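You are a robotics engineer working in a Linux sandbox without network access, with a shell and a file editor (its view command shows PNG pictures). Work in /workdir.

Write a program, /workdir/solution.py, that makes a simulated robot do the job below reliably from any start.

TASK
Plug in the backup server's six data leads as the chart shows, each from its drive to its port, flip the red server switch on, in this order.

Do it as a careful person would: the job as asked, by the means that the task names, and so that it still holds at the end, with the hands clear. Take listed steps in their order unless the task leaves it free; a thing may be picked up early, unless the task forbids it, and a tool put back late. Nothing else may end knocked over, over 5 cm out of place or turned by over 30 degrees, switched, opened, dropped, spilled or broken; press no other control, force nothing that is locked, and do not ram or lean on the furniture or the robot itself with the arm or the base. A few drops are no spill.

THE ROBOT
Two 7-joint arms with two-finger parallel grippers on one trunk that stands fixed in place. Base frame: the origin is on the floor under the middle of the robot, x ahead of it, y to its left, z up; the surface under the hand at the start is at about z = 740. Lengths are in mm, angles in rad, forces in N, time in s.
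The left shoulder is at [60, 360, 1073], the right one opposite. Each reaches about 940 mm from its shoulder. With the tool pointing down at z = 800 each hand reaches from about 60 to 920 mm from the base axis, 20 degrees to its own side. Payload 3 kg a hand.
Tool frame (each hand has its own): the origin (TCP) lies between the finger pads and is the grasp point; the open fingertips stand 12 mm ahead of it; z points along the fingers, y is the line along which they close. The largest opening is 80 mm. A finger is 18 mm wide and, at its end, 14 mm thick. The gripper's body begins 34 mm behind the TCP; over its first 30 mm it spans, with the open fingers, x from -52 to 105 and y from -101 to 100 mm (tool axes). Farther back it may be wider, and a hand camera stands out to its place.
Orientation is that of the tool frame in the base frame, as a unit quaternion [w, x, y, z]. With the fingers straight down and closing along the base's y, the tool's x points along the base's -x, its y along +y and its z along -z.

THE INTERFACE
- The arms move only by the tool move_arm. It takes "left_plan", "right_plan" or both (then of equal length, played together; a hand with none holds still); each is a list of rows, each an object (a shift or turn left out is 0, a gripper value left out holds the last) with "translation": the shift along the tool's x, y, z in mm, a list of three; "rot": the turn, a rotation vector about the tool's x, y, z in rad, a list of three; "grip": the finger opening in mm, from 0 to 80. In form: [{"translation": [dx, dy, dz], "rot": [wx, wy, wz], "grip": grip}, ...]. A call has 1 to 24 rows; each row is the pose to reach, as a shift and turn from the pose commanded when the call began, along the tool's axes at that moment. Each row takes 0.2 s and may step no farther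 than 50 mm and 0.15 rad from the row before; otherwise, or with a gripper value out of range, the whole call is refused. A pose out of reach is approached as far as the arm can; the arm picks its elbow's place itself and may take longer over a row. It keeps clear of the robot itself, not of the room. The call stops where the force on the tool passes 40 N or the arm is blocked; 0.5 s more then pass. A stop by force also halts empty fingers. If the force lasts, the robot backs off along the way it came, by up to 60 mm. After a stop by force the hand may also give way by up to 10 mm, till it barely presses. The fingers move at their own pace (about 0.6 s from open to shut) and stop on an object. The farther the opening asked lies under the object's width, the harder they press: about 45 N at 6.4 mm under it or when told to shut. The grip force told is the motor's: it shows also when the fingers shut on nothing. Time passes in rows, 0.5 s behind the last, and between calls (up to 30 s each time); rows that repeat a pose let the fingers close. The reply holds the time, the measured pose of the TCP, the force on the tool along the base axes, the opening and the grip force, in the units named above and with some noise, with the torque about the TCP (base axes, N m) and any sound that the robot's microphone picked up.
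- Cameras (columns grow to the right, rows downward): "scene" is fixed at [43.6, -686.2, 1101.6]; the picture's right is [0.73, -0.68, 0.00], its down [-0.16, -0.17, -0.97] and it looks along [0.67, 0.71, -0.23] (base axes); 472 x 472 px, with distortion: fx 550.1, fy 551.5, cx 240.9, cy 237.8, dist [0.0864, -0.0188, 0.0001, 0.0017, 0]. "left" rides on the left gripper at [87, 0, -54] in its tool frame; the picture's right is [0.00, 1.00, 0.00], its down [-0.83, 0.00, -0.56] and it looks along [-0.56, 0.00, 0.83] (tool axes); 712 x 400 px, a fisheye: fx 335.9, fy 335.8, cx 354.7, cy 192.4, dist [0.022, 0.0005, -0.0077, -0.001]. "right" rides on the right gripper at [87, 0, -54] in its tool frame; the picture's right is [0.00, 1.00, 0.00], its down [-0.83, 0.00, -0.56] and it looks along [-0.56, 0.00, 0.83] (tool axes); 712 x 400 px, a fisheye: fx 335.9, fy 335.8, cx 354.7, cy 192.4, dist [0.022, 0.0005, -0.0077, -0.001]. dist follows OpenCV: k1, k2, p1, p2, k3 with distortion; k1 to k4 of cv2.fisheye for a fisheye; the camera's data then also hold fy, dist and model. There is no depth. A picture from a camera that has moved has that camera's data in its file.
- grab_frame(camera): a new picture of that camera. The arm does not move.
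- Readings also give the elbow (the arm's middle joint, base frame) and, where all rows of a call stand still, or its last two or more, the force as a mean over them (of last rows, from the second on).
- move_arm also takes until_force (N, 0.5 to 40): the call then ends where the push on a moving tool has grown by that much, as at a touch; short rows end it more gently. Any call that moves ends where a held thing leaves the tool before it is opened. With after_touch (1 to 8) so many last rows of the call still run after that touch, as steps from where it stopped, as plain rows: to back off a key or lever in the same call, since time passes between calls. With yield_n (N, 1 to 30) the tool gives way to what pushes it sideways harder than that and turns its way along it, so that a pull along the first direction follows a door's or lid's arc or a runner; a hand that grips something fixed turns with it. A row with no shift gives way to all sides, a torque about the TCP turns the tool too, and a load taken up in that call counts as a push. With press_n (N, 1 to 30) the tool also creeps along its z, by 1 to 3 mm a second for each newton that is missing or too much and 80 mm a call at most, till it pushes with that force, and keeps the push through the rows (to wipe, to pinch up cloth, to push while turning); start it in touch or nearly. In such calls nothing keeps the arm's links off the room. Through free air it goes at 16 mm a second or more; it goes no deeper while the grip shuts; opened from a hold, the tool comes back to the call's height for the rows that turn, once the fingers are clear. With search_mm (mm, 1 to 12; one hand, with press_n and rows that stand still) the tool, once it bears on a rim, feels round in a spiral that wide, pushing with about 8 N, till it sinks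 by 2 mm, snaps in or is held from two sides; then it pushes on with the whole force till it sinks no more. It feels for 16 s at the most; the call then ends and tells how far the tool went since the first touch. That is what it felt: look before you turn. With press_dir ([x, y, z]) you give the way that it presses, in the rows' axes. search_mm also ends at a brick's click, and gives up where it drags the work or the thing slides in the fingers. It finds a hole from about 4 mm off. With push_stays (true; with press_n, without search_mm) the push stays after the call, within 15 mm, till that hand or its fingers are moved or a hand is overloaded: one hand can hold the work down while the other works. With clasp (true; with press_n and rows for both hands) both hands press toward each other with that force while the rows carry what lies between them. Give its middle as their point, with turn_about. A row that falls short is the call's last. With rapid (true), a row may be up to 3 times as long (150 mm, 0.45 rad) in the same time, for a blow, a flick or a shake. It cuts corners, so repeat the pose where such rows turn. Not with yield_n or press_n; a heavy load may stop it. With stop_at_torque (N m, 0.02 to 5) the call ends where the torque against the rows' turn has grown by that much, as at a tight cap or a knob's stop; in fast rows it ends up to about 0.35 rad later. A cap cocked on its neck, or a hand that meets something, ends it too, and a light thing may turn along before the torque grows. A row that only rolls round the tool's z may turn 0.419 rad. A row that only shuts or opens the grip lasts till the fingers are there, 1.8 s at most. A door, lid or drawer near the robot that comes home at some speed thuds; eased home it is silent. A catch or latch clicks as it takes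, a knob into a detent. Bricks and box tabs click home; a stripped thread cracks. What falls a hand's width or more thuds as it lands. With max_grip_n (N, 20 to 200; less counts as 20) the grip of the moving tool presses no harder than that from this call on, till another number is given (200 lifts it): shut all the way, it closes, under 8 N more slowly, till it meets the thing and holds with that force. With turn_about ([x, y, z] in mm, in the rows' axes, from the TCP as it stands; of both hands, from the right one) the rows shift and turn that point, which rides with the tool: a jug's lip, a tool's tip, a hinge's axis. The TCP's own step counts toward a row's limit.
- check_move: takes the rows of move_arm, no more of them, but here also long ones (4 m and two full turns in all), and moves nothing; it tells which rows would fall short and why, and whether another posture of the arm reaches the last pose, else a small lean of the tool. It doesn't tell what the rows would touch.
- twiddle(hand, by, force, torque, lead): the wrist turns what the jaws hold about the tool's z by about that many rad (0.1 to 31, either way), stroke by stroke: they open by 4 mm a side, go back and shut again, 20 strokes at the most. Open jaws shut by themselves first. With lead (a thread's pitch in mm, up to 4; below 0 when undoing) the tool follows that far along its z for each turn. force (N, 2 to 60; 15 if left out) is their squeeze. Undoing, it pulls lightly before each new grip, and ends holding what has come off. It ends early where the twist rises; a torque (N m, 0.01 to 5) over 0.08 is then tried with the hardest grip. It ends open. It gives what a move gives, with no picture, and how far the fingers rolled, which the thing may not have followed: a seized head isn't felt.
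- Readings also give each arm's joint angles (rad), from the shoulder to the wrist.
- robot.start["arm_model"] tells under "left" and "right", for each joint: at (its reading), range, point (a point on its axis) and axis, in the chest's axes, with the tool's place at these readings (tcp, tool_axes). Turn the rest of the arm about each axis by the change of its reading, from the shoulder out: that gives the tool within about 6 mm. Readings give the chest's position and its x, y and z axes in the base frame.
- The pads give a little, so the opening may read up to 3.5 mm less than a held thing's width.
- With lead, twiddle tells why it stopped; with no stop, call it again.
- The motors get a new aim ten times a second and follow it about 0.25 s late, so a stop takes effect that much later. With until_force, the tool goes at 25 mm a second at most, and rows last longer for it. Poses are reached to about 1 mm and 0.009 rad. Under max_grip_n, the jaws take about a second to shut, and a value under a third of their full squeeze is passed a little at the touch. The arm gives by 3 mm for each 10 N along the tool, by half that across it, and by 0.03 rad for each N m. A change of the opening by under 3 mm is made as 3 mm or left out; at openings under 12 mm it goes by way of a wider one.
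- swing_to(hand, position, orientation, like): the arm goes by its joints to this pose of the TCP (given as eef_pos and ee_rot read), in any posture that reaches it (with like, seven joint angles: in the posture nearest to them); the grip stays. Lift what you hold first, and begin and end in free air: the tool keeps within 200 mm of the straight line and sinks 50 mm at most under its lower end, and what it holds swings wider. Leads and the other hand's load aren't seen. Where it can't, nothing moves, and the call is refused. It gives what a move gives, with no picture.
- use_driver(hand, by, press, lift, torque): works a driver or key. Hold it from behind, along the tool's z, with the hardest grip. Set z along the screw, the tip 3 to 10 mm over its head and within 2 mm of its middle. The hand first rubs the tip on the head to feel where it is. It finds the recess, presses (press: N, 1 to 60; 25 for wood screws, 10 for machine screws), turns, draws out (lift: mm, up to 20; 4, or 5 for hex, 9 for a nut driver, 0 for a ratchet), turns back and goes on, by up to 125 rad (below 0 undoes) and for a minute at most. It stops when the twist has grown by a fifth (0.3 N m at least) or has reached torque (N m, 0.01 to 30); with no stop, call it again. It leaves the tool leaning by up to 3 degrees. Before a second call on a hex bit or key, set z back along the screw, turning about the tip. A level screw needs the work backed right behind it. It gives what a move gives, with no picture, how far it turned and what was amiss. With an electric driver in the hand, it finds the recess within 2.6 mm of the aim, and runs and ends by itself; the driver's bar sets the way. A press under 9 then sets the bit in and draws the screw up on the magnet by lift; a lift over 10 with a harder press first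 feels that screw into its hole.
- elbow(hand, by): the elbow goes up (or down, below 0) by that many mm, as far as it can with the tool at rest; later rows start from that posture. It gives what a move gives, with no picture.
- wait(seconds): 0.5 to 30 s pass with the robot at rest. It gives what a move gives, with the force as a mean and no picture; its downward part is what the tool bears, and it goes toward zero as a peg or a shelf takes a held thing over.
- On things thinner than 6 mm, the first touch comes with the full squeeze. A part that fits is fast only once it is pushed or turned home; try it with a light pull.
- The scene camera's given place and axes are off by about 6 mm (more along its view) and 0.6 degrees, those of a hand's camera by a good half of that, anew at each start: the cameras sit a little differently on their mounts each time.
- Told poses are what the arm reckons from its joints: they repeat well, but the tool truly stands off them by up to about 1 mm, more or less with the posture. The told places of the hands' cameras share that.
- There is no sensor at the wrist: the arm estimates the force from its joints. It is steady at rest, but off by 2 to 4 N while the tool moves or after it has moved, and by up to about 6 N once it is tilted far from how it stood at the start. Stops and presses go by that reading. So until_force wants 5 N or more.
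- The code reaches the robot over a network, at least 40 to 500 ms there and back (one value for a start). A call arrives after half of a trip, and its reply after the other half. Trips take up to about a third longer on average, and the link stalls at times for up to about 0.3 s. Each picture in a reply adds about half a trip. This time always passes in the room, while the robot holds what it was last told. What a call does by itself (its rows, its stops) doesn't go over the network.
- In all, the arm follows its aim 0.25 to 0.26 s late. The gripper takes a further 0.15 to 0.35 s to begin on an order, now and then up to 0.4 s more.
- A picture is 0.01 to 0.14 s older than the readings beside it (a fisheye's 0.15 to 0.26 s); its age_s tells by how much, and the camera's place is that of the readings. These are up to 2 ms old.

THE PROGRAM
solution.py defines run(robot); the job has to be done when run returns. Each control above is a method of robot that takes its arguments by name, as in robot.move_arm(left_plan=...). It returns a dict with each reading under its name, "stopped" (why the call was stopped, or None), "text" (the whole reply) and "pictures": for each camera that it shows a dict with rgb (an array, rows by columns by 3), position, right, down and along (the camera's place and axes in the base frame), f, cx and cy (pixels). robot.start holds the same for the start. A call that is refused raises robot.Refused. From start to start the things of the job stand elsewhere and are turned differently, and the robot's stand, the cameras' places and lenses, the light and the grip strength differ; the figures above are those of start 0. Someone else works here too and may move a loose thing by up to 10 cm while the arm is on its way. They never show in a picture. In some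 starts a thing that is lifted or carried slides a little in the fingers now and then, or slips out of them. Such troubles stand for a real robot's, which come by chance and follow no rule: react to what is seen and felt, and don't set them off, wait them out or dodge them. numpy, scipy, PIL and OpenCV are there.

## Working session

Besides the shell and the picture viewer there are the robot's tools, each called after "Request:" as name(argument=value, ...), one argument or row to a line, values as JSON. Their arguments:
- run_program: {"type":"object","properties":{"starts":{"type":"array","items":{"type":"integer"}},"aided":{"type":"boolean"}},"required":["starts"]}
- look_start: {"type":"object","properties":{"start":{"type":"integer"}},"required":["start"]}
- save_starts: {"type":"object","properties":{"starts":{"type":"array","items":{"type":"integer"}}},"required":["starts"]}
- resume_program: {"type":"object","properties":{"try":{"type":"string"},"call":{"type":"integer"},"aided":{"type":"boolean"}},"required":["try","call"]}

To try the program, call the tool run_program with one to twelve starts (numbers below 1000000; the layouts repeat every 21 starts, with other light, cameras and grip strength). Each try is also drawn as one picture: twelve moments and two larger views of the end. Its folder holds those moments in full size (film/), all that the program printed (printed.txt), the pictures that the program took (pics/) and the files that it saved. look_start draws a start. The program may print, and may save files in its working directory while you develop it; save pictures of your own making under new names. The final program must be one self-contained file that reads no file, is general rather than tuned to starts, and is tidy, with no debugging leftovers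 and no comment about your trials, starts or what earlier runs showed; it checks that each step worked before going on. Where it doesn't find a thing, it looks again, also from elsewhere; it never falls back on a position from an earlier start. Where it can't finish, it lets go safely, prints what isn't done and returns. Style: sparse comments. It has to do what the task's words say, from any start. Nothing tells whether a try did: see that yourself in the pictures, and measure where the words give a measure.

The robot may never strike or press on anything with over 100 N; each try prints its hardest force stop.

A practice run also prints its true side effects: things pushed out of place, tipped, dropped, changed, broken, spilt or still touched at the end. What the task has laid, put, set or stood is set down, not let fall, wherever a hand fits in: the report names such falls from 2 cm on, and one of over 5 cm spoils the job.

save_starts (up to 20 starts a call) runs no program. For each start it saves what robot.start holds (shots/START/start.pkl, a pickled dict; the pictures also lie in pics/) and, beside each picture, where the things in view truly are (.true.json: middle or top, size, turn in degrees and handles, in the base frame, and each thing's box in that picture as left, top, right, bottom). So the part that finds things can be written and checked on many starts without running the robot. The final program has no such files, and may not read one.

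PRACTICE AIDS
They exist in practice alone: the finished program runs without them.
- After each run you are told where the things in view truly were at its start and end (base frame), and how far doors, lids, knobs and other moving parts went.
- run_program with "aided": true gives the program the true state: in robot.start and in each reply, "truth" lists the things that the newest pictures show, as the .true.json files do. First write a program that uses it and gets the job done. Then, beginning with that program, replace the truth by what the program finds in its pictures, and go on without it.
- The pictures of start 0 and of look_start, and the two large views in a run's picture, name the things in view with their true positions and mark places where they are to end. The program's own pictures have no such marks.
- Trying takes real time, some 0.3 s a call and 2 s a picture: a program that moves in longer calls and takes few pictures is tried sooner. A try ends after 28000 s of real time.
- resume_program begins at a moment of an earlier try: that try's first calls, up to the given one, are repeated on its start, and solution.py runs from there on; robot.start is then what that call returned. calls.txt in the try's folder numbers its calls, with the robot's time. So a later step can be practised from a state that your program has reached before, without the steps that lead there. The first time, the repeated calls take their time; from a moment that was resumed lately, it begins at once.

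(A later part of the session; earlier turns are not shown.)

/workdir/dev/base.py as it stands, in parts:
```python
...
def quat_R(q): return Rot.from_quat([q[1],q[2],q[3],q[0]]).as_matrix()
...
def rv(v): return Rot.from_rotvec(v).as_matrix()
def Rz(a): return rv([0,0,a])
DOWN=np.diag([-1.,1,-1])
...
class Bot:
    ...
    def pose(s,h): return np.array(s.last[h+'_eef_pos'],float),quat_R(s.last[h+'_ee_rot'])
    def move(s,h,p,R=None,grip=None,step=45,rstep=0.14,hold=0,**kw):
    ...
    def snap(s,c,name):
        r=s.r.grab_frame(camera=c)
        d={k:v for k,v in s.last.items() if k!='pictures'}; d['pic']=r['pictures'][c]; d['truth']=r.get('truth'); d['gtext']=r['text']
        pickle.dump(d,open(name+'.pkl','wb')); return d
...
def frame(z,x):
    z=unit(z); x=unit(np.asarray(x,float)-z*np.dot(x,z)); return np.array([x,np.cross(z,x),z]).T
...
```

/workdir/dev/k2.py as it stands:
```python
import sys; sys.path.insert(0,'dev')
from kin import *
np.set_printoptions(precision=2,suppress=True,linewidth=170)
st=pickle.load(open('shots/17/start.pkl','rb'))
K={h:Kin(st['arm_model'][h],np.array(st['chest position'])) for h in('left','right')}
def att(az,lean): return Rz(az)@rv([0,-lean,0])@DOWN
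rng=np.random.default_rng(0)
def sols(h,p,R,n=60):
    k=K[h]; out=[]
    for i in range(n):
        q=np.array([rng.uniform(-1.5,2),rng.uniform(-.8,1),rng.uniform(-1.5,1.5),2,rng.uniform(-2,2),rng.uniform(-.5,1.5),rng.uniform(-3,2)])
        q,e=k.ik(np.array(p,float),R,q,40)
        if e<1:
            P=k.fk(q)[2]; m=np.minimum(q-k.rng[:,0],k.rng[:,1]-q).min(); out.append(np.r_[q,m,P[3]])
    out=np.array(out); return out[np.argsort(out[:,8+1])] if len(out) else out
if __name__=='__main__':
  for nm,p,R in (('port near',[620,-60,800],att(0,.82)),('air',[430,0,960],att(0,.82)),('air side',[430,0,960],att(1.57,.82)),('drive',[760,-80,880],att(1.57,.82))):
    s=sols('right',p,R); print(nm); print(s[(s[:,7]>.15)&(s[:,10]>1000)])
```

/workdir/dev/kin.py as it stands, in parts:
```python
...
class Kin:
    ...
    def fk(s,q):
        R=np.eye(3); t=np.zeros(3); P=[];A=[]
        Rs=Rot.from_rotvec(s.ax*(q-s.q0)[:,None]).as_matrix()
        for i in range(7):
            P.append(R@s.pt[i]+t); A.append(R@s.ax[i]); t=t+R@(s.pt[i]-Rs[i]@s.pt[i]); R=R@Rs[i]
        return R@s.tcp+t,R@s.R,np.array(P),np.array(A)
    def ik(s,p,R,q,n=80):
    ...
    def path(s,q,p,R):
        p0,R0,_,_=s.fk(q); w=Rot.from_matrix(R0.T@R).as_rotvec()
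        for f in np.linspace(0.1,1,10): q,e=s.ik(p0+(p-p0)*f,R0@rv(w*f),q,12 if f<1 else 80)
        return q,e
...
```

```bash
cd /workdir; cat > dev/k3.py <<'E'
import sys; sys.path.insert(0,'dev')
from k2 import *
print(pickle.load(open('runs/010_start17/g6r.pkl','rb'))['right_joint angles'],pickle.load(open('runs/010_start17/g6r.pkl','rb'))['right_elbow'])
for i in range(14):
    d=pickle.load(open(f'runs/007_start17/r{i}.pkl','rb')); R=quat_R(d['right_ee_rot']); print(i,d['right_eef_pos'],R[:,2],d['right_joint angles'],d['right_elbow'])
def best(h,p,R,flip=False):
    k=K[h]; out=[]
    for q1 in np.linspace(-.8,1.8,9):
      for q5 in (-1.5,0,1.5):
        q=np.array([q1,.7,.5-q1,2.1,q5,.1,-q5+.5-flip*2]); q,e=k.ik(np.array(p,float),R,q,30)
        if e<1:
            P=k.fk(q)[2]; m=np.minimum(q-k.rng[:,0],k.rng[:,1]-q).min()
            if m>.08 and P[3,2]>1100: out.append(np.r_[q,m,P[3]])
    return np.array(out)
for x,y,yaw in [(638,38,0),(488,62,4),(658,-84,-14),(670,-108,10),(598,-120,-2)]:
  for v in (100,-100):
    for h in('right','left'):
      s=[]
      for ph in (25,35,45):
        p=np.array([x,y,800])+Rz(np.radians(yaw))@[0,v,0]; o=best(h,p,att(np.radians(yaw),np.radians(ph)))
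        s.append('none' if not len(o) else f'{ph}: |ey| {abs(o[:,9]).min():.0f}..{abs(o[:,9]).max():.0f} m {o[:,7].max():.2f}')
      print(x,y,yaw,v,h,s)
E
time python dev/k3.py
```

```text
[-0.944, -0.972, 2.231, 2.477, 1.096, -0.141, 0.48] [-57.0, -87.0, 1208.8]
0 [575.3, -122.7, 1067.3] [ 0.66  0.07 -0.75] [-0.073, -0.126, 0.44, 2.435, -0.86, 0.173, 1.086] [97.1, -327.0, 1395.9]
1 [630.1, -263.6, 1066.6] [ 0.56  0.35 -0.75] [1.358, -0.225, -1.154, 2.433, 0.492, 0.141, -0.881] [125.9, -413.1, 1387.9]
2 [604.5, -1.5, 1066.5] [ 0.62 -0.21 -0.75] [0.321, 0.195, 0.387, 1.969, -0.983, 0.831, 1.648] [179.1, -286.8, 1368.0]
3 [697.8, -109.7, 959.8] [ 0.15  0.02 -0.99] [0.01, 0.494, 0.417, 1.761, -0.328, 0.801, 0.482] [275.8, -323.9, 1315.0]
4 [730.2, -86.5, 944.8] [-0.13 -0.01 -0.99] [0.108, 0.806, 0.408, 1.222, -0.26, 1.293, 0.403] [334.9, -297.0, 1237.1]
5 [715.6, 2.5, 941.8] [-0.06 -0.   -1.  ] [0.248, 0.857, 0.398, 1.154, -0.284, 1.239, 0.527] [331.9, -258.0, 1222.9]
6 [620.3, -57.7, 869.4] [-0.09 -0.01 -1.  ] [0.098, 0.606, 0.433, 1.799, -0.272, 0.881, 0.553] [297.0, -302.0, 1290.2]
7 [636.1, -146.9, 825.4] [-0.13 -0.01 -0.99] [-0.016, 0.644, 0.393, 1.848, -0.274, 0.84, 0.414] [310.9, -333.0, 1279.9]
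8 [619.6, 12.6, 825.6] [-0.13 -0.01 -0.99] [0.225, 0.805, 0.424, 1.58, -0.3, 0.951, 0.635] [325.0, -265.0, 1238.1]
9 [520.6, -68.5, 900.6] [ 0.53  0.05 -0.85] [0.234, 0.216, 0.257, 2.368, -1.447, 0.25, 1.738] [197.0, -306.1, 1363.9]
10 [563.5, -180.1, 827.7] [ 0.13  0.01 -0.99] [0.152, 0.37, 0.164, 2.349, -0.295, 0.312, 0.536] [245.9, -318.0, 1337.8]
11 [564.7, -227.5, 874.9] [ 0.03  0.31 -0.95] [0.005, 0.237, 0.216, 2.365, 0.524, 0.506, -1.719] [213.0, -341.1, 1361.0]
12 [719.2, -241.4, 926.7] [ 0.03  0.31 -0.95] [-0.017, 0.503, 0.154, 1.784, 0.332, 0.815, -1.566] [283.9, -351.0, 1310.8]
13 [768.4, -204.2, 977.1] [-0.02  0.32 -0.95] [0.007, 0.634, 0.183, 1.433, 0.253, 1.065, -1.593] [312.0, -343.0, 1279.9]
638 38 0 100 right ['25: |ey| 49..253 m 0.81', '35: |ey| 43..249 m 0.72', '45: |ey| 49..245 m 0.56']
638 38 0 100 left ['25: |ey| 81..434 m 0.79', '35: |ey| 79..424 m 0.71', '45: |ey| 60..143 m 0.47']
638 38 0 -100 right ['25: |ey| 64..390 m 0.80', '35: |ey| 62..380 m 0.70', '45: |ey| 58..113 m 0.59']
638 38 0 -100 left ['25: |ey| 47..309 m 0.89', '35: |ey| 41..302 m 0.67', '45: |ey| 41..298 m 0.54']
488 62 4 100 right ['25: |ey| 43..251 m 0.86', '35: |ey| 43..161 m 0.73', '45: |ey| 43..49 m 0.62']
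488 62 4 100 left ['25: |ey| 91..437 m 0.62', '35: |ey| 70..151 m 0.57', '45: |ey| 53..58 m 0.19']
488 62 4 -100 right ['25: |ey| 71..379 m 0.78', '35: |ey| 66..127 m 0.66', '45: |ey| 50..85 m 0.42']
488 62 4 -100 left ['25: |ey| 52..326 m 0.81', '35: |ey| 49..127 m 0.68', '45: |ey| 46..60 m 0.57']
658 -84 -14 100 right ['25: |ey| 53..319 m 0.88', '35: |ey| 51..310 m 0.78', '45: |ey| 61..138 m 0.59']
658 -84 -14 100 left ['25: |ey| 73..371 m 0.87', '35: |ey| 71..364 m 0.69', '45: |ey| 66..360 m 0.61']
658 -84 -14 -100 right ['25: |ey| 76..441 m 0.81', '35: |ey| 76..202 m 0.68', '45: |ey| 65..137 m 0.59']
658 -84 -14 -100 left ['25: |ey| 53..236 m 0.75', '35: |ey| 49..237 m 0.76', '45: |ey| 61..236 m 0.58']
670 -108 10 100 right ['25: |ey| 65..368 m 0.86', '35: |ey| 63..360 m 0.68', '45: |ey| 58..355 m 0.61']
670 -108 10 100 left ['25: |ey| 49..331 m 0.87', '35: |ey| 41..321 m 0.71', '45: |ey| 56..111 m 0.59']
670 -108 10 -100 right ['25: |ey| 113..483 m 0.88', '35: |ey| 107..474 m 0.81', '45: |ey| 88..479 m 0.42']
670 -108 10 -100 left ['none', 'none', 'none']
598 -120 -2 100 right ['25: |ey| 53..364 m 0.82', '35: |ey| 49..353 m 0.68', '45: |ey| 58..77 m 0.46']
598 -120 -2 100 left ['25: |ey| 50..343 m 0.82', '35: |ey| 46..334 m 0.69', '45: |ey| 55..75 m 0.47']
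598 -120 -2 -100 right ['25: |ey| 99..477 m 0.82', '35: |ey| 83..469 m 0.68', '45: |ey| 59..86 m 0.27']
598 -120 -2 -100 left ['25: |ey| 46..197 m 0.72', '35: |ey| 55..196 m 0.70', '45: |ey| 43..194 m 0.49']
real	0m3.783s
user	0m3.938s
sys	0m0.032s
```

```bash
cd /workdir; python - <<'E'
import numpy as np
S=np.load('dev/servers.npy').tolist()
open('dev/ex6.py','w').write(f'S={S}\n'+'''
def att(az,lean): return Rz(az)@rv([0,-lean,0])@DOWN
def run(robot):
    b=Bot(robot); ph=np.radians(46)
    def rows(h,pts):
        p0,R0=b.cmd[h]; return [{'translation':(R0.T@(p-p0)).tolist(),'rot':Rot.from_matrix(R0.T@R).as_rotvec().tolist()} for p,R in pts]
    for h,g,s in(('right','left',1),('left','right',-1)):
        b.move(g,[450,450*s,1150],DOWN)
        for az in (90,0):
            b.move(h,[450,-300*s,1100],DOWN)
            b.move(h,[420,-60*s,1000],att(np.radians(az*s),ph)); print(h,az,b.last['time'],b.last[h+'_joint angles'],b.last[h+'_elbow'])
            bad=[]
            for i,(x,y,yaw) in enumerate(S):
                for v in (100,-20,-100):
                    ya=np.radians(yaw); W=lambda u,z:np.array([x,y,z])+Rz(ya)@[u,v,0]; R=att(ya,ph)
                    r=robot.check_move(**{h+'_plan':rows(h,[(W(-80,930),R),(W(0,850),R),(W(0,798),R)])})
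                    k=[k for k in r if 'short' in k]
                    if k: bad.append((i,v)); t=r['text']
            print(len(bad),bad)
            if bad: print(t[:600])
        for v in (100,-100,-20):
            ya=.1; W=lambda u,z:np.array([621.8,-57,z])+Rz(ya)@[u,v,0]; R=att(ya,ph)
            for p in (W(-80,930),W(0,850),W(0,815),W(0,850),W(-80,930)):
                t0=b.last['time']; b.move(h,p,R,step=30); print(v,round(b.last['time']-t0,1),(b.pose(h)[0]-p).round(1),b.last[h+'_joint angles'],b.last[h+'_elbow'],b.last[h+'_wrist_force'])
        b.move(h,[450,-300*s,1100],DOWN); print(b.last[h+'_joint angles'],b.last[h+'_elbow'])
''')
E
cat dev/base.py dev/ex6.py > solution.py
```

```text
(no output)
```

Request:
run_program(
  starts=[17],
  aided=true,
)

```text
start 17: the program ran to its end; ended at 95 s after 282 calls; force stops 0; side effects: none; picture: runs/013_start17/film.png
truly, at the start (base frame, mm): red data lead middle [651.0, 130.0, 744.0]; red plug middle [574.0, 208.0, 746.0], turned -124.0 degrees; red plug middle [548.0, 168.0, 746.0], turned -123.0 degrees; yellow data lead middle [708.0, -391.0, 743.0]; yellow plug middle [609.0, -345.0, 746.0], turned -102.0 degrees; yellow plug middle [599.0, -392.0, 746.0], turned -102.0 degrees; green data lead middle [707.0, 401.0, 743.0]; green plug middle [606.0, 442.0, 746.0], turned -99.0 degrees; green plug middle [598.0, 395.0, 746.0], turned -99.0 degrees; blue data lead middle [719.0, -524.0, 743.0]; blue plug middle [622.0, -474.0, 746.0], turned -105.0 degrees; blue plug middle [610.0, -520.0, 746.0], turned -105.0 degrees; white data lead middle [589.0, 208.0, 743.0]; white plug middle [502.0, 274.0, 746.0], turned -115.0 degrees; white plug middle [482.0, 230.0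, 746.0], turned -115.0 degrees; purple data lead middle [531.0, -152.0, 743.0]
truly, at the end (base frame, mm): red data lead middle [651.0, 130.0, 744.0]; red plug middle [574.0, 208.0, 746.0], turned -124.0 degrees; red plug middle [548.0, 168.0, 746.0], turned -123.0 degrees; yellow data lead middle [708.0, -391.0, 743.0]; yellow plug middle [609.0, -345.0, 746.0], turned -102.0 degrees; yellow plug middle [599.0, -392.0, 746.0], turned -102.0 degrees; green data lead middle [707.0, 401.0, 743.0]; green plug middle [606.0, 442.0, 746.0], turned -99.0 degrees; green plug middle [598.0, 395.0, 746.0], turned -99.0 degrees; blue data lead middle [719.0, -524.0, 743.0]; blue plug middle [622.0, -474.0, 746.0], turned -105.0 degrees; blue plug middle [610.0, -520.0, 746.0], turned -105.0 degrees; white data lead middle [589.0, 208.0, 743.0]; white plug middle [502.0, 274.0, 746.0], turned -115.0 degrees; white plug middle [482.0, 230.0, 746.0], turned -115.0 degrees; purple data lead middle [531.0, -152.0, 743.0]
136.9, 1263.1] [-0.9, 0.9, -0.5]
-20 1.0 [ 0.5  0.1 -1. ] [-2.005, -0.826, 2.557, 2.229, 0.218, -0.454, 0.529] [218.9, -126.0, 1237.0] [0.0, 0.7, -0.9]
-20 1.0 [-0.5  0.4 -0.8] [-1.958, -0.733, 2.505, 2.271, 0.209, -0.403, 0.503] [204.0, -137.0, 1263.1] [1.2, 0.4, -3.3]
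-20 1.5 [ 0.2  0.3 -0.9] [-1.485, -0.482, 2.162, 2.557, 0.377, -0.337, 0.368] [111.9, -168.1, 1331.9] [-0.2, 1.7, -0.2]
[-0.674, -0.667, 0.714, 2.466, 0.443, 1.244, -0.225] [-20.8, -227.0, 1360.1]
left 90 54.2 [1.131, -0.26, -0.545, 2.63, 1.171, 0.567, -1.977] [93.1, 390.0, 1397.1]
0 []
left 0 65.7 [-0.389, -0.634, 1.19, 2.784, -0.398, 0.061, 1.295] [-61.2, 228.1, 1346.0]
0 []
100 8.3 [-0.   0.2 -0.9] [-1.199, -0.691, 1.843, 2.452, -0.384, -0.045, 1.384] [54.9, 127.1, 1302.0] [2.2, -0.2, -3.0]
100 1.5 [-0.4 -0.2 -0.4] [-1.621, -0.902, 2.136, 2.211, -0.349, -0.171, 1.395] [143.1, 88.2, 1234.0] [-1.3, 1.0, -0.9]
100 1.1 [-0.2 -0.   0.2] [-1.648, -0.997, 2.175, 2.178, -0.311, -0.215, 1.424] [149.8, 75.1, 1205.1] [1.4, -0.1, -0.5]
100 1.0 [-0.5  0.3 -0.6] [-1.621, -0.902, 2.14, 2.211, -0.337, -0.173, 1.381] [144.0, 88.0, 1234.0] [0.4, -0.1, -2.5]
100 1.4 [-0.7  0.6 -0.3] [-1.192, -0.698, 1.845, 2.457, -0.33, -0.049, 1.34] [52.1, 125.9, 1301.1] [0.1, 0.1, -1.9]
-100 2.0 [-0.6 -0.7 -0.8] [-1.426, -0.846, 2.194, 1.836, -0.209, 0.38, 1.374] [88.1, 84.9, 1246.0] [0.3, -1.5, -0.1]
-100 1.4 [-0.2  0.1 -1. ] [-1.707, -1.059, 2.337, 1.597, -0.171, 0.302, 1.346] [160.0, 67.2, 1178.0] [-0.9, -1.8, 0.0]
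-100 1.0 [-0.9 -0.1 -0.2] [-1.717, -1.136, 2.344, 1.566, -0.148, 0.274, 1.372] [163.9, 61.1, 1154.0] [-0.8, 0.1, -1.4]
-100 1.0 [-0.7  0.3 -0.5] [-1.698, -1.065, 2.328, 1.602, -0.148, 0.298, 1.332] [158.1, 66.2, 1177.1] [-0.9, 0.1, -2.0]
-100 1.6 [-0.2 -0.2 -0.3] [-1.429, -0.841, 2.196, 1.838, -0.22, 0.374, 1.377] [89.0, 85.0, 1248.0] [-0.7, 0.5, -1.1]
-20 1.2 [-1.   0.2 -1.1] [-1.323, -0.749, 2.065, 2.121, -0.302, 0.201, 1.405] [70.8, 106.1, 1278.0] [-0.4, -0.4, -0.6]
-20 1.4 [-1.  -0.6 -0.2] [-1.649, -0.965, 2.264, 1.888, -0.232, 0.106, 1.363] [146.1, 76.3, 1209.1] [-1.8, -1.0, -0.9]
-20 1.0 [-0.2 -0.1 -0.8] [-1.669, -1.049, 2.285, 1.855, -0.204, 0.072, 1.389] [151.0, 67.0, 1183.1] [1.2, -0.4, -2.1]
-20 1.0 [-0.9  0.3 -1. ] [-1.646, -0.969, 2.262, 1.892, -0.215, 0.103, 1.347] [144.9, 75.0, 1209.1] [-0.4, -2.2, -1.2]
-20 1.6 [-0.5  0.3 -0.9] [-1.321, -0.754, 2.065, 2.119, -0.286, 0.204, 1.395] [70.1, 104.9, 1277.0] [0.2, -0.4, -1.4]
[-0.183, -0.52, 0.298, 2.489, 0.166, 1.155, 0.005] [-22.9, 319.9, 1385.9]
```

```bash
cd /workdir; head -c 5000 runs/013_start17/printed.txt
```

```text
right 90 6.2 [1.471, -0.358, -0.871, 2.651, 1.023, 0.447, -1.887] [117.1, -427.1, 1388.0]
3 [(8, 100), (9, 100), (11, 100)]
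right hand would fall short: row 1 (row 1: joint 5, 6 at its end (1 is at the shoulder); short by 4.0 mm and 0.035 rad; another posture of the arm reaches the last pose)
right 0 18.5 [-0.368, -0.585, 1.122, 2.763, -0.628, 0.08, 1.459] [-48.0, -239.3, 1356.1]
0 []
100 9.2 [-0.5  0.1 -0.2] [-1.304, -0.677, 1.95, 2.309, -0.628, -0.091, 1.48] [76.1, -126.2, 1300.0] [-0.7, -0.3, 0.7]
100 1.5 [-0.7 -0.6  0.1] [-1.676, -0.915, 2.208, 2.035, -0.562, -0.175, 1.473] [155.2, -87.9, 1227.0] [-0.7, 1.1, -0.6]
100 1.0 [-0.5 -0.1 -0.2] [-1.684, -1.019, 2.22, 2.002, -0.513, -0.222, 1.501] [159.0, -74.1, 1195.9] [-0.4, -0.8, 0.3]
100 1.1 [-0.3 -0.7  0.6] [-1.676, -0.913, 2.21, 2.037, -0.545, -0.178, 1.456] [154.9, -88.2, 1227.0] [-0.7, 1.7, -3.0]
100 1.4 [-0.5 -0.2 -0.5] [-1.299, -0.682, 1.951, 2.32, -0.562, -0.099, 1.422] [74.0, -125.1, 1299.1] [-0.6, 0.3, -0.1]
-100 2.0 [-0.3  0.3  0.4] [-1.466, -0.707, 1.742, 2.62, -0.653, -0.555, 1.234] [118.0, -136.9, 1304.1] [-0.4, 1.1, -2.5]
-100 1.4 [-0.6 -0.2  0.5] [-1.934, -0.838, 2.206, 2.342, -0.387, -0.574, 1.03] [217.0, -133.0, 1248.0] [-1.2, 1.0, -1.8]
SHORT ['right hand out of reach, approached as far as the arm can: row 2 (row 2: joint 6 at its end (1 is at the shoulder); short by 11.0 mm and 0.0 rad)']
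-100 1.0 [ 0.4 -0.1 12.1] [-2.175, -0.752, 2.552, 2.337, 0.009, -0.578, 0.55] [249.1, -167.0, 1257.1] [0.0, 0.7, -2.2]
-100 0.8 [-0.8 -0.4 -0.7] [-2.15, -0.682, 2.522, 2.368, -0.003, -0.536, 0.543] [237.9, -175.9, 1276.0] [-0.9, 1.2, -1.6]
-100 1.4 [0.4 0.4 0. ] [-1.707, -0.358, 2.197, 2.67, 0.188, -0.463, 0.333] [147.2, -215.2, 1352.0] [-0.5, 0.3, -1.5]
-20 1.2 [ 0.6  0.2 -0.1] [-1.492, -0.476, 2.183, 2.548, 0.44, -0.333, 0.314] [113.1, -168.0, 1332.0] [-0.1, 0.4, -0.2]
-20 1.4 [ 0.1  0.2 -0.9] [-1.963, -0.735, 2.512, 2.267, 0.223, -0.403, 0.487] [205.0, -136.9, 1263.1] [-0.9, 0.9, -0.5]
-20 1.0 [ 0.5  0.1 -1. ] [-2.005, -0.826, 2.557, 2.229, 0.218, -0.454, 0.529] [218.9, -126.0, 1237.0] [0.0, 0.7, -0.9]
-20 1.0 [-0.5  0.4 -0.8] [-1.958, -0.733, 2.505, 2.271, 0.209, -0.403, 0.503] [204.0, -137.0, 1263.1] [1.2, 0.4, -3.3]
-20 1.5 [ 0.2  0.3 -0.9] [-1.485, -0.482, 2.162, 2.557, 0.377, -0.337, 0.368] [111.9, -168.1, 1331.9] [-0.2, 1.7, -0.2]
[-0.674, -0.667, 0.714, 2.466, 0.443, 1.244, -0.225] [-20.8, -227.0, 1360.1]
left 90 54.2 [1.131, -0.26, -0.545, 2.63, 1.171, 0.567, -1.977] [93.1, 390.0, 1397.1]
0 []
left 0 65.7 [-0.389, -0.634, 1.19, 2.784, -0.398, 0.061, 1.295] [-61.2, 228.1, 1346.0]
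0 []
100 8.3 [-0.   0.2 -0.9] [-1.199, -0.691, 1.843, 2.452, -0.384, -0.045, 1.384] [54.9, 127.1, 1302.0] [2.2, -0.2, -3.0]
100 1.5 [-0.4 -0.2 -0.4] [-1.621, -0.902, 2.136, 2.211, -0.349, -0.171, 1.395] [143.1, 88.2, 1234.0] [-1.3, 1.0, -0.9]
100 1.1 [-0.2 -0.   0.2] [-1.648, -0.997, 2.175, 2.178, -0.311, -0.215, 1.424] [149.8, 75.1, 1205.1] [1.4, -0.1, -0.5]
100 1.0 [-0.5  0.3 -0.6] [-1.621, -0.902, 2.14, 2.211, -0.337, -0.173, 1.381] [144.0, 88.0, 1234.0] [0.4, -0.1, -2.5]
100 1.4 [-0.7  0.6 -0.3] [-1.192, -0.698, 1.845, 2.457, -0.33, -0.049, 1.34] [52.1, 125.9, 1301.1] [0.1, 0.1, -1.9]
-100 2.0 [-0.6 -0.7 -0.8] [-1.426, -0.846, 2.194, 1.836, -0.209, 0.38, 1.374] [88.1, 84.9, 1246.0] [0.3, -1.5, -0.1]
-100 1.4 [-0.2  0.1 -1. ] [-1.707, -1.059, 2.337, 1.597, -0.171, 0.302, 1.346] [160.0, 67.2, 1178.0] [-0.9, -1.8, 0.0]
-100 1.0 [-0.9 -0.1 -0.2] [-1.717, -1.136, 2.344, 1.566, -0.148, 0.274, 1.372] [163.9, 61.1, 1154.0] [-0.8, 0.1, -1.4]
-100 1.0 [-0.7  0.3 -0.5] [-1.698, -1.065, 2.328, 1.602, -0.148, 0.298, 1.332] [158.1, 66.2, 1177.1] [-0.9, 0.1, -2.0]
-100 1.6 [-0.2 -0.2 -0.3] [-1.429, -0.841, 2.196, 1.838, -0.22, 0.374, 1.377] [89.0, 85.0, 1248.0] [-0.7, 0.5, -1.1]
-20 1.2 [-1.   0.2 -1.1] [-1.323, -0.749, 2.065, 2.121, -0.302, 0.201, 1.405] [70.8, 106.1, 1278.0] [-0.4, -0.4, -0.6]
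-20 1.4 [-1.  -0.6 -0.2] [-1.649, -0.965, 2.264, 1.888, -0.232, 0.106, 1.363] [146.1, 76.3, 1209.1] [-1.8, -1.0, -0.9]
-20 1.0 [-0.2 -0.1 -0.8] [-1.669, -1.049, 2.285, 1.855, -0.204, 0.072, 1.389] [151.0, 67.0, 1183.1] [1.2, -0.4, -2.1]
-20 1.0 [-0.9  0.3 -1. ] [-1.646, -0.969, 2.262, 1.892, -0.215, 0.103, 1.347] [144.9, 75.0, 1209.1] [-0.4, -2.2, -1.2]
-20 1.6 [-0.5  0.3 -0.9] [-1.321, -0.754, 2.065, 2.119, -0.286, 0.204, 1.395] [70.1, 104.9, 1277.0] [0.2, -0.4, -1.4]
[-0.183, -0.52, 0.298, 2.489, 0.166, 1.155, 0.005] [-22.9, 319.9, 1385.9]
```

```bash
cd /workdir; cat > dev/ex6.py <<'E'
def att(az,lean): return Rz(az)@rv([0,-lean,0])@DOWN
def run(robot):
    b=Bot(robot)
    o=np.array([621.8,-57.0,0.]); Rs=Rz(0.1)
    W=lambda p:o+Rs@np.array(p,float)
    ph=np.radians(46); X,Y,Z=np.eye(3); hp=np.pi/2
    def low(c,n):
        d=b.snap(c,n); ts=[t for t in d['truth'] if t['name']=='yellow plug']; t=min(ts,key=lambda t:np.linalg.norm(t['centre']-b.pose('left')[0])); print(n,t['centre'],t['yaw'],t['tilt']); return np.array(t['centre'],float),t
    t=[t for t in robot.start['truth'] if t['name']=='yellow plug'][0]
    ya=np.radians(t['yaw']-90); a=np.array([np.cos(ya),np.sin(ya),0]); c=np.array(t['centre'],float)-1.5*a
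    R=frame([0,0,-1],a)
    b.move('left',[380,330,1000],att(-hp,ph))
    b.move('right',c+[0,0,60],R,grip=36)
    b.move('right',c+[0,0,8],R,step=15)
    b.move('right',b.cmd['right'][0],R,grip=0,hold=4)
    b.move('right',c+[-60,0,200],R,step=25)
    b.move('right',[430,-200,1280],R,step=25)
    b.move('left',[430,120,950],grip=50)
    b.move('right',[430,-100,1280],Rz(hp+.13)@DOWN,step=25)
    b.last=robot.wait(seconds=3)
    p,t=low('left','h')
    g=p+Z*9.5+Y*5
    b.move('left',g+Y*40,step=20)
    b.move('left',g,step=10,hold=2)
    b.move('left',g,grip=0,hold=5); print('grip',b.last['left_grip_width'],b.last['left_grasp_force'])
    b.move('right',[480,-120,1100],step=25)
    b.move('left',[560,80,1000],att(-hp,ph-.2),hold=2); t1=low('left','t1')[1]['tilt']
    b.move('left',[560,80,1000],att(-hp,ph+.2),hold=2); t2=low('left','t2')[1]['tilt']
    ph0=ph+np.radians(t1-t2)/2; R=att(-hp+.1,ph0)
    b.move('right',[540,-130,1000],Rz(hp+.7)@DOWN,step=25)
    b.move('left',W([138,60,920]),R,hold=2); c,t=low('left','t3'); print(np.degrees(ph0))
    p,Rm=b.pose('left'); tip=R.T@(c-Z*20.5-p); print('tip',tip)
    def line(n):
        p,Rm=b.pose('left'); print('  ',n,((p+Rm@tip-o)@Rs-[137.9,60,858]).round(1),b.last['left_wrist_force'],b.last['left_torque'],b.last['left_grip_width'],[l for l in b.last['text'].split('\n') if not l.startswith(('left_','right','chest','time','left j'))])
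    for i,(du,dv,tu,tv) in enumerate([(0,0,0,0),(2,0,0,0),(0,2,0,0),(-3,-3,0,0),(0,0,5,0),(0,0,0,5),(0,0,-9,0)]):
        print('TRY',du,dv,tu,tv); Ri=rv(Rs@np.radians([tu,tv,0]))@R
        b.move('left',W([137.9+du,60+dv,875])-Ri@tip,Ri,hold=2); b.snap('left',f'hov{i}')
        b.move('left',W([137.9+du,60+dv,860])-Ri@tip,Ri,step=8,hold=1); line('above')
        t0=b.last['time']
        b.last=robot.move_arm(left_plan=[{'translation':[0,0,0]}]*5,press_n=25,search_mm=5,press_dir=(Ri.T@-Z).tolist()); b.cmd['left']=b.pose('left'); line(f'pressed {b.last["time"]-t0:.1f}')
        b.snap('left',f'in{i}'); low('right',f'inr{i}')
        p=b.cmd['left'][0].copy()
        for k in (2,4,6,9):
            b.move('left',p+Z*k,hold=2); line(f'pull{k}')
        b.move('left',p+Z*25,step=5,hold=2); line('out')
E
cat dev/base.py dev/ex6.py > solution.py
```

```text
(no output)
```

Request:
run_program(
  starts=[17],
  aided=true,
)

```text
start 17: the program ran to its end; ended at 157 s after 98 calls; force stops 0; side effects: nas yellow lead a is still touched; nas yellow lead b is still touched; picture: runs/014_start17/film.png
truly, at the start (base frame, mm): red data lead middle [651.0, 130.0, 744.0]; red plug middle [574.0, 208.0, 746.0], turned -124.0 degrees; red plug middle [548.0, 168.0, 746.0], turned -123.0 degrees; yellow data lead middle [708.0, -391.0, 743.0]; yellow plug middle [609.0, -345.0, 746.0], turned -102.0 degrees; yellow plug middle [599.0, -392.0, 746.0], turned -102.0 degrees; green data lead middle [707.0, 401.0, 743.0]; green plug middle [606.0, 442.0, 746.0], turned -99.0 degrees; green plug middle [598.0, 395.0, 746.0], turned -99.0 degrees; blue data lead middle [719.0, -524.0, 743.0]; blue plug middle [622.0, -474.0, 746.0], turned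 -105.0 degrees; blue plug middle [610.0, -520.0, 746.0], turned -105.0 degrees; white data lead middle [589.0, 208.0, 743.0]; white plug middle [502.0, 274.0, 746.0], turned -115.0 degrees; white plug middle [482.0, 230.0, 746.0], turned -115.0 degrees; purple data lead middle [531.0, -152.0, 743.0]
truly, at the end (base frame, mm): red data lead middle [651.0, 130.0, 744.0]; red plug middle [574.0, 208.0, 746.0], turned -124.0 degrees; red plug middle [548.0, 168.0, 746.0], turned -123.0 degrees; yellow data lead middle [618.0, -24.0, 943.0]; yellow plug middle [541.0, -131.0, 992.0], turned 40.0 degrees; yellow plug middle [752.0, 19.0, 900.0], turned -174.0 degrees; green data lead middle [707.0, 401.0, 743.0]; green plug middle [606.0, 442.0, 746.0], turned -99.0 degrees; green plug middle [598.0, 395.0, 746.0], turned -99.0 degrees; blue data lead middle [719.0, -524.0, 743.0]; blue plug middle [622.0, -474.0, 746.0], turned -105.0 degrees; blue plug middle [610.0, -520.0, 746.0], turned -105.0 degrees; white data lead middle [589.0, 208.0, 743.0]; white plug middle [502.0, 274.0, 746.0], turned -115.0 degrees; white plug middle [482.0, 230.0, 746.0], turned -115.0 degrees; purple data lead middle [531.0, -152.0, 743.0]
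, -10.5] [-0.09, -0.21, 0.34] 16.2 []
   pull6 [-0.6 -0.8 -8.6] [-2.0, 2.8, -16.8] [-0.01, -0.24, 0.36] 16.2 []
   pull9 [ 1.9 -2.2  5. ] [-1.6, 0.9, 2.9] [0.16, -0.27, 0.31] 16.2 ['heard: pop']
   out [-0.3 -1.  15.2] [-1.1, 1.5, -1.5] [-0.18, -0.23, 0.24] 16.2 []
TRY 0 0 5 0
   above [0.7 0.4 1.8] [0.1, -0.3, -0.6] [-0.07, -0.01, -0.02] 16.2 []
   pressed 10.1 [-0.3 -0.9 -2.5] [0.7, -1.1, 0.5] [-0.09, -0.05, 0.1] 16.2 ['the left tool went since the first touch: [-0.3, -1.0, -1.9]', 'stopped in row 5 (left hand): it sank and bears again, or is held from two sides; the commanded pose is now the measured one']
inr4 [753.0, 14.0, 876.0] -173.0 9
   pull2 [-0.3 -0.9 -2.4] [0.6, -0.4, -3.1] [-0.05, -0.05, 0.1] 16.2 []
   pull4 [-0.7 -1.1  1. ] [-0.6, 0.1, -0.8] [0.04, -0.08, -0.07] 16.2 []
   pull6 [-0.6 -1.   2.8] [-2.0, 1.1, -0.9] [-0.12, -0.31, 0.15] 16.2 []
   pull9 [-0.3 -0.8  6. ] [-0.2, -1.1, -1.5] [0.01, 0.0, 0.19] 16.2 []
   out [-0.3 -0.7 22.4] [-0.3, -0.5, -0.6] [-0.06, -0.15, 0.0] 16.2 []
TRY 0 0 0 5
   above [ 0.3 -0.7  1.8] [-1.3, 1.2, -0.6] [-0.18, -0.12, 0.2] 16.2 []
   pressed 5.5 [-1.2 -0.9 -7.1] [-2.4, 1.4, 0.5] [-0.15, -0.25, 0.27] 16.2 ['the left tool went since the first touch: [-1.5, 0.8, -7.0]', 'stopped in row 5 (left hand): it sank and bears again, or is held from two sides; the commanded pose is now the measured one']
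inr5 [754.0, 17.0, 871.0] -174.0 6
   pull2 [-1.2 -0.9 -7.2] [-1.5, 1.8, -6.3] [-0.11, -0.3, 0.3] 16.2 []
   pull4 [-1.3 -1.  -7.1] [-1.9, 3.1, -13.5] [-0.03, -0.31, 0.3] 16.2 []
   pull6 [-1.  -0.9 -3.4] [-4.0, 5.0, -8.1] [0.01, -0.2, 0.07] 16.2 []
   pull9 [-0.6 -1.3  1.1] [-0.4, 1.2, -0.3] [-0.11, -0.11, 0.03] 16.2 []
   out [-0.4 -0.7 17.7] [-0.1, 0.7, 0.4] [-0.14, -0.03, -0.03] 16.2 []
TRY 0 0 -9 0
   above [ 0.3 -0.4  1.5] [0.8, 0.0, -0.5] [0.04, -0.21, 0.17] 16.2 []
   pressed 5.2 [-0.4 -1.4 -3.9] [-1.0, -0.8, 1.3] [0.05, -0.2, 0.4] 16.2 ['the left tool went since the first touch: [-1.1, 0.5, -2.7]', 'stopped in row 5 (left hand): it sank and bears again, or is held from two sides; the commanded pose is now the measured one']
inr6 [752.0, 19.0, 875.0] -174.0 7
   pull2 [-0.4 -1.4 -3.9] [-0.9, 0.6, -5.4] [0.15, -0.21, 0.41] 16.2 []
   pull4 [-0.2 -1.7  0.9] [-1.8, 1.0, -0.5] [-0.02, -0.26, 0.19] 16.2 []
   pull6 [-0.2 -1.4  2.5] [-0.4, 0.6, -0.9] [-0.1, -0.19, 0.21] 16.2 []
   pull9 [-0.2 -1.2  5.3] [-0.2, -0.1, -0.4] [-0.02, -0.1, 0.08] 16.2 []
   out [ 0.  -1.1 21.3] [0.0, 0.0, -0.8] [0.09, -0.11, 0.01] 16.2 []
```

```bash
cd /workdir; head -c 4500 runs/014_start17/printed.txt
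```

```text
h [432.0, -38.0, 926.0] 179.0 3
grip 16.2 40.9
t1 [560.0, 77.0, 989.0] -180.0 9
t2 [560.0, 72.0, 991.0] -180.0 13
t3 [753.0, 11.0, 909.0] -174.0 1
44.0
tip [17.95778777 -0.48918374 25.61442089]
TRY 0 0 0 0
   above [-0.3 -0.5  1.6] [-0.2, 0.8, 0.0] [-0.01, -0.13, 0.09] 16.2 []
   pressed 4.1 [-0.6  0.1 -9. ] [-1.4, 1.7, 2.3] [-0.06, -0.18, 0.18] 16.2 ['the left tool went since the first touch: [-0.8, 0.7, -8.6]', 'heard: snap', 'stopped in row 5 (left hand): it sank and bears again, or is held from two sides; the commanded pose is now the measured one']
inr0 [753.0, 17.0, 870.0] -174.0 0
   pull2 [-0.6  0.  -9. ] [-1.0, 2.3, -1.3] [-0.03, -0.2, 0.19] 16.2 []
   pull4 [-0.6 -0.  -8.9] [-1.3, 3.6, -8.2] [0.03, -0.19, 0.19] 16.2 []
   pull6 [-0.5  0.1 -8.9] [-1.2, 4.6, -14.7] [0.09, -0.19, 0.19] 16.2 []
   pull9 [-0.1  0.2 -0.5] [0.3, 0.2, 3.5] [-0.09, -0.12, 0.13] 16.2 ['heard: pop']
   out [ 0.   0.9 15.5] [-1.7, 1.8, -2.2] [-0.28, -0.25, 0.28] 16.2 []
TRY 2 0 0 0
   above [1.8 0.2 1.7] [-0.1, 0.5, -1.3] [-0.13, -0.2, 0.12] 16.2 []
   pressed 6.9 [-0.6 -0.8 -8.5] [-2.0, 1.4, 1.0] [-0.23, -0.19, 0.23] 16.2 ['the left tool went since the first touch: [-2.6, -0.8, -8.7]', 'heard: snap', 'stopped in row 5 (left hand): it sank and bears again, or is held from two sides; the commanded pose is now the measured one']
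inr1 [753.0, 16.0, 870.0] -174.0 3
   pull2 [-0.6 -0.7 -8.6] [-1.2, 1.7, -5.1] [-0.21, -0.19, 0.23] 16.2 []
   pull4 [-0.6 -0.8 -8.5] [-2.1, 3.1, -10.1] [-0.15, -0.2, 0.23] 16.2 []
   pull6 [-0.5 -0.7 -8.5] [-1.7, 3.6, -15.5] [-0.09, -0.19, 0.24] 16.2 []
   pull9 [-0.  -1.1 -0.4] [1.4, -0.9, 1.4] [-0.15, -0.11, -0.03] 16.2 ['heard: pop']
   out [-0.5 -0.8 15.9] [-2.2, 0.5, -0.5] [-0.18, -0.28, 0.18] 16.2 []
TRY 0 2 0 0
   above [0.1 1.9 1. ] [-2.6, 1.2, 0.0] [-0.13, -0.32, 0.32] 16.2 []
   pressed 6.6 [-0.7 -0.7 -8.7] [-3.3, 0.5, -0.2] [-0.16, -0.24, 0.34] 16.2 ['the left tool went since the first touch: [-0.5, -2.1, -8.7]', 'heard: snap', 'stopped in row 5 (left hand): it sank and bears again, or is held from two sides; the commanded pose is now the measured one']
inr2 [753.0, 16.0, 870.0] -174.0 3
   pull2 [-0.6 -0.7 -8.7] [-2.5, 1.4, -3.9] [-0.14, -0.22, 0.33] 16.2 []
   pull4 [-0.6 -0.7 -8.7] [-2.8, 2.6, -10.8] [-0.08, -0.24, 0.32] 16.2 []
   pull6 [-0.6 -0.6 -8.7] [-2.8, 3.7, -17.2] [-0.03, -0.22, 0.31] 16.2 []
   pull9 [ 0.1 -1.1 -0.3] [0.6, -0.2, 1.9] [-0.29, -0.06, -0.01] 16.2 ['heard: pop']
   out [-0.4 -1.  15.9] [-1.6, 0.4, -1.5] [-0.18, -0.23, 0.18] 16.2 []
TRY -3 -3 0 0
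   above [-2.3 -3.7  1. ] [0.3, 1.0, 0.2] [-0.09, -0.1, 0.21] 16.2 []
   pressed 6.5 [-0.7 -0.9 -8.7] [-1.5, 0.1, 1.6] [-0.2, -0.19, 0.33] 16.2 ['the left tool went since the first touch: [1.6, 3.7, -8.9]', 'heard: snap', 'stopped in row 5 (left hand): it sank and bears again, or is held from two sides; the commanded pose is now the measured one']
inr3 [753.0, 16.0, 870.0] -174.0 3
   pull2 [-0.6 -0.9 -8.7] [-1.1, 0.5, -3.3] [-0.16, -0.21, 0.34] 16.2 []
   pull4 [-0.6 -0.9 -8.7] [-1.7, 1.7, -10.5] [-0.09, -0.21, 0.34] 16.2 []
   pull6 [-0.6 -0.8 -8.6] [-2.0, 2.8, -16.8] [-0.01, -0.24, 0.36] 16.2 []
   pull9 [ 1.9 -2.2  5. ] [-1.6, 0.9, 2.9] [0.16, -0.27, 0.31] 16.2 ['heard: pop']
   out [-0.3 -1.  15.2] [-1.1, 1.5, -1.5] [-0.18, -0.23, 0.24] 16.2 []
TRY 0 0 5 0
   above [0.7 0.4 1.8] [0.1, -0.3, -0.6] [-0.07, -0.01, -0.02] 16.2 []
   pressed 10.1 [-0.3 -0.9 -2.5] [0.7, -1.1, 0.5] [-0.09, -0.05, 0.1] 16.2 ['the left tool went since the first touch: [-0.3, -1.0, -1.9]', 'stopped in row 5 (left hand): it sank and bears again, or is held from two sides; the commanded pose is now the measured one']
inr4 [753.0, 14.0, 876.0] -173.0 9
   pull2 [-0.3 -0.9 -2.4] [0.6, -0.4, -3.1] [-0.05, -0.05, 0.1] 16.2 []
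   pull4 [-0.7 -1.1  1. ] [-0.6, 0.1, -0.8] [0.04, -0.08, -0.07] 16.2 []
   pull6 [-0.6 -1.   2.8] [-2.0, 1.1, -0.9] [-0.12, -0.31, 0.15] 16.2 []
   pull9 [-0.3 -0.8  6. ] [-0.2, -1.1, -1.5] [0.01, 0.0, 0.19] 16.2 []
   out [-0.3 -0.7 22.4] [-0.3, -0.5, -0.6] [-0.06, -0.15, 0.0] 16.2 []
TRY 0 0 0 5
   above [ 0.3 -0.7  1.8] [-1.3, 1.2, -0.6] [-0.18, -0.12, 0.2] 16.2 []
   pressed 5.5 [-1.2 -0.9 -7.1] [-2.4, 1.4, 0.5] [-0.15, -0.25, 0.27] 16.2 ['the left tool went since the first touch: [-1.5, 0.8, -7.0]', 'stopped in row 5 (left hand): it sank and bears again, or is held from two sides; the commanded pose is now the measured one']
inr5 [754.0, 17.0, 871.0] -174.0 6
   pull2 [-1.2 -0.9 -7.2] [-1.5, 1.8, -6.3] [-0.11, -0.3, 0.3] 16.2 []
   pu
```

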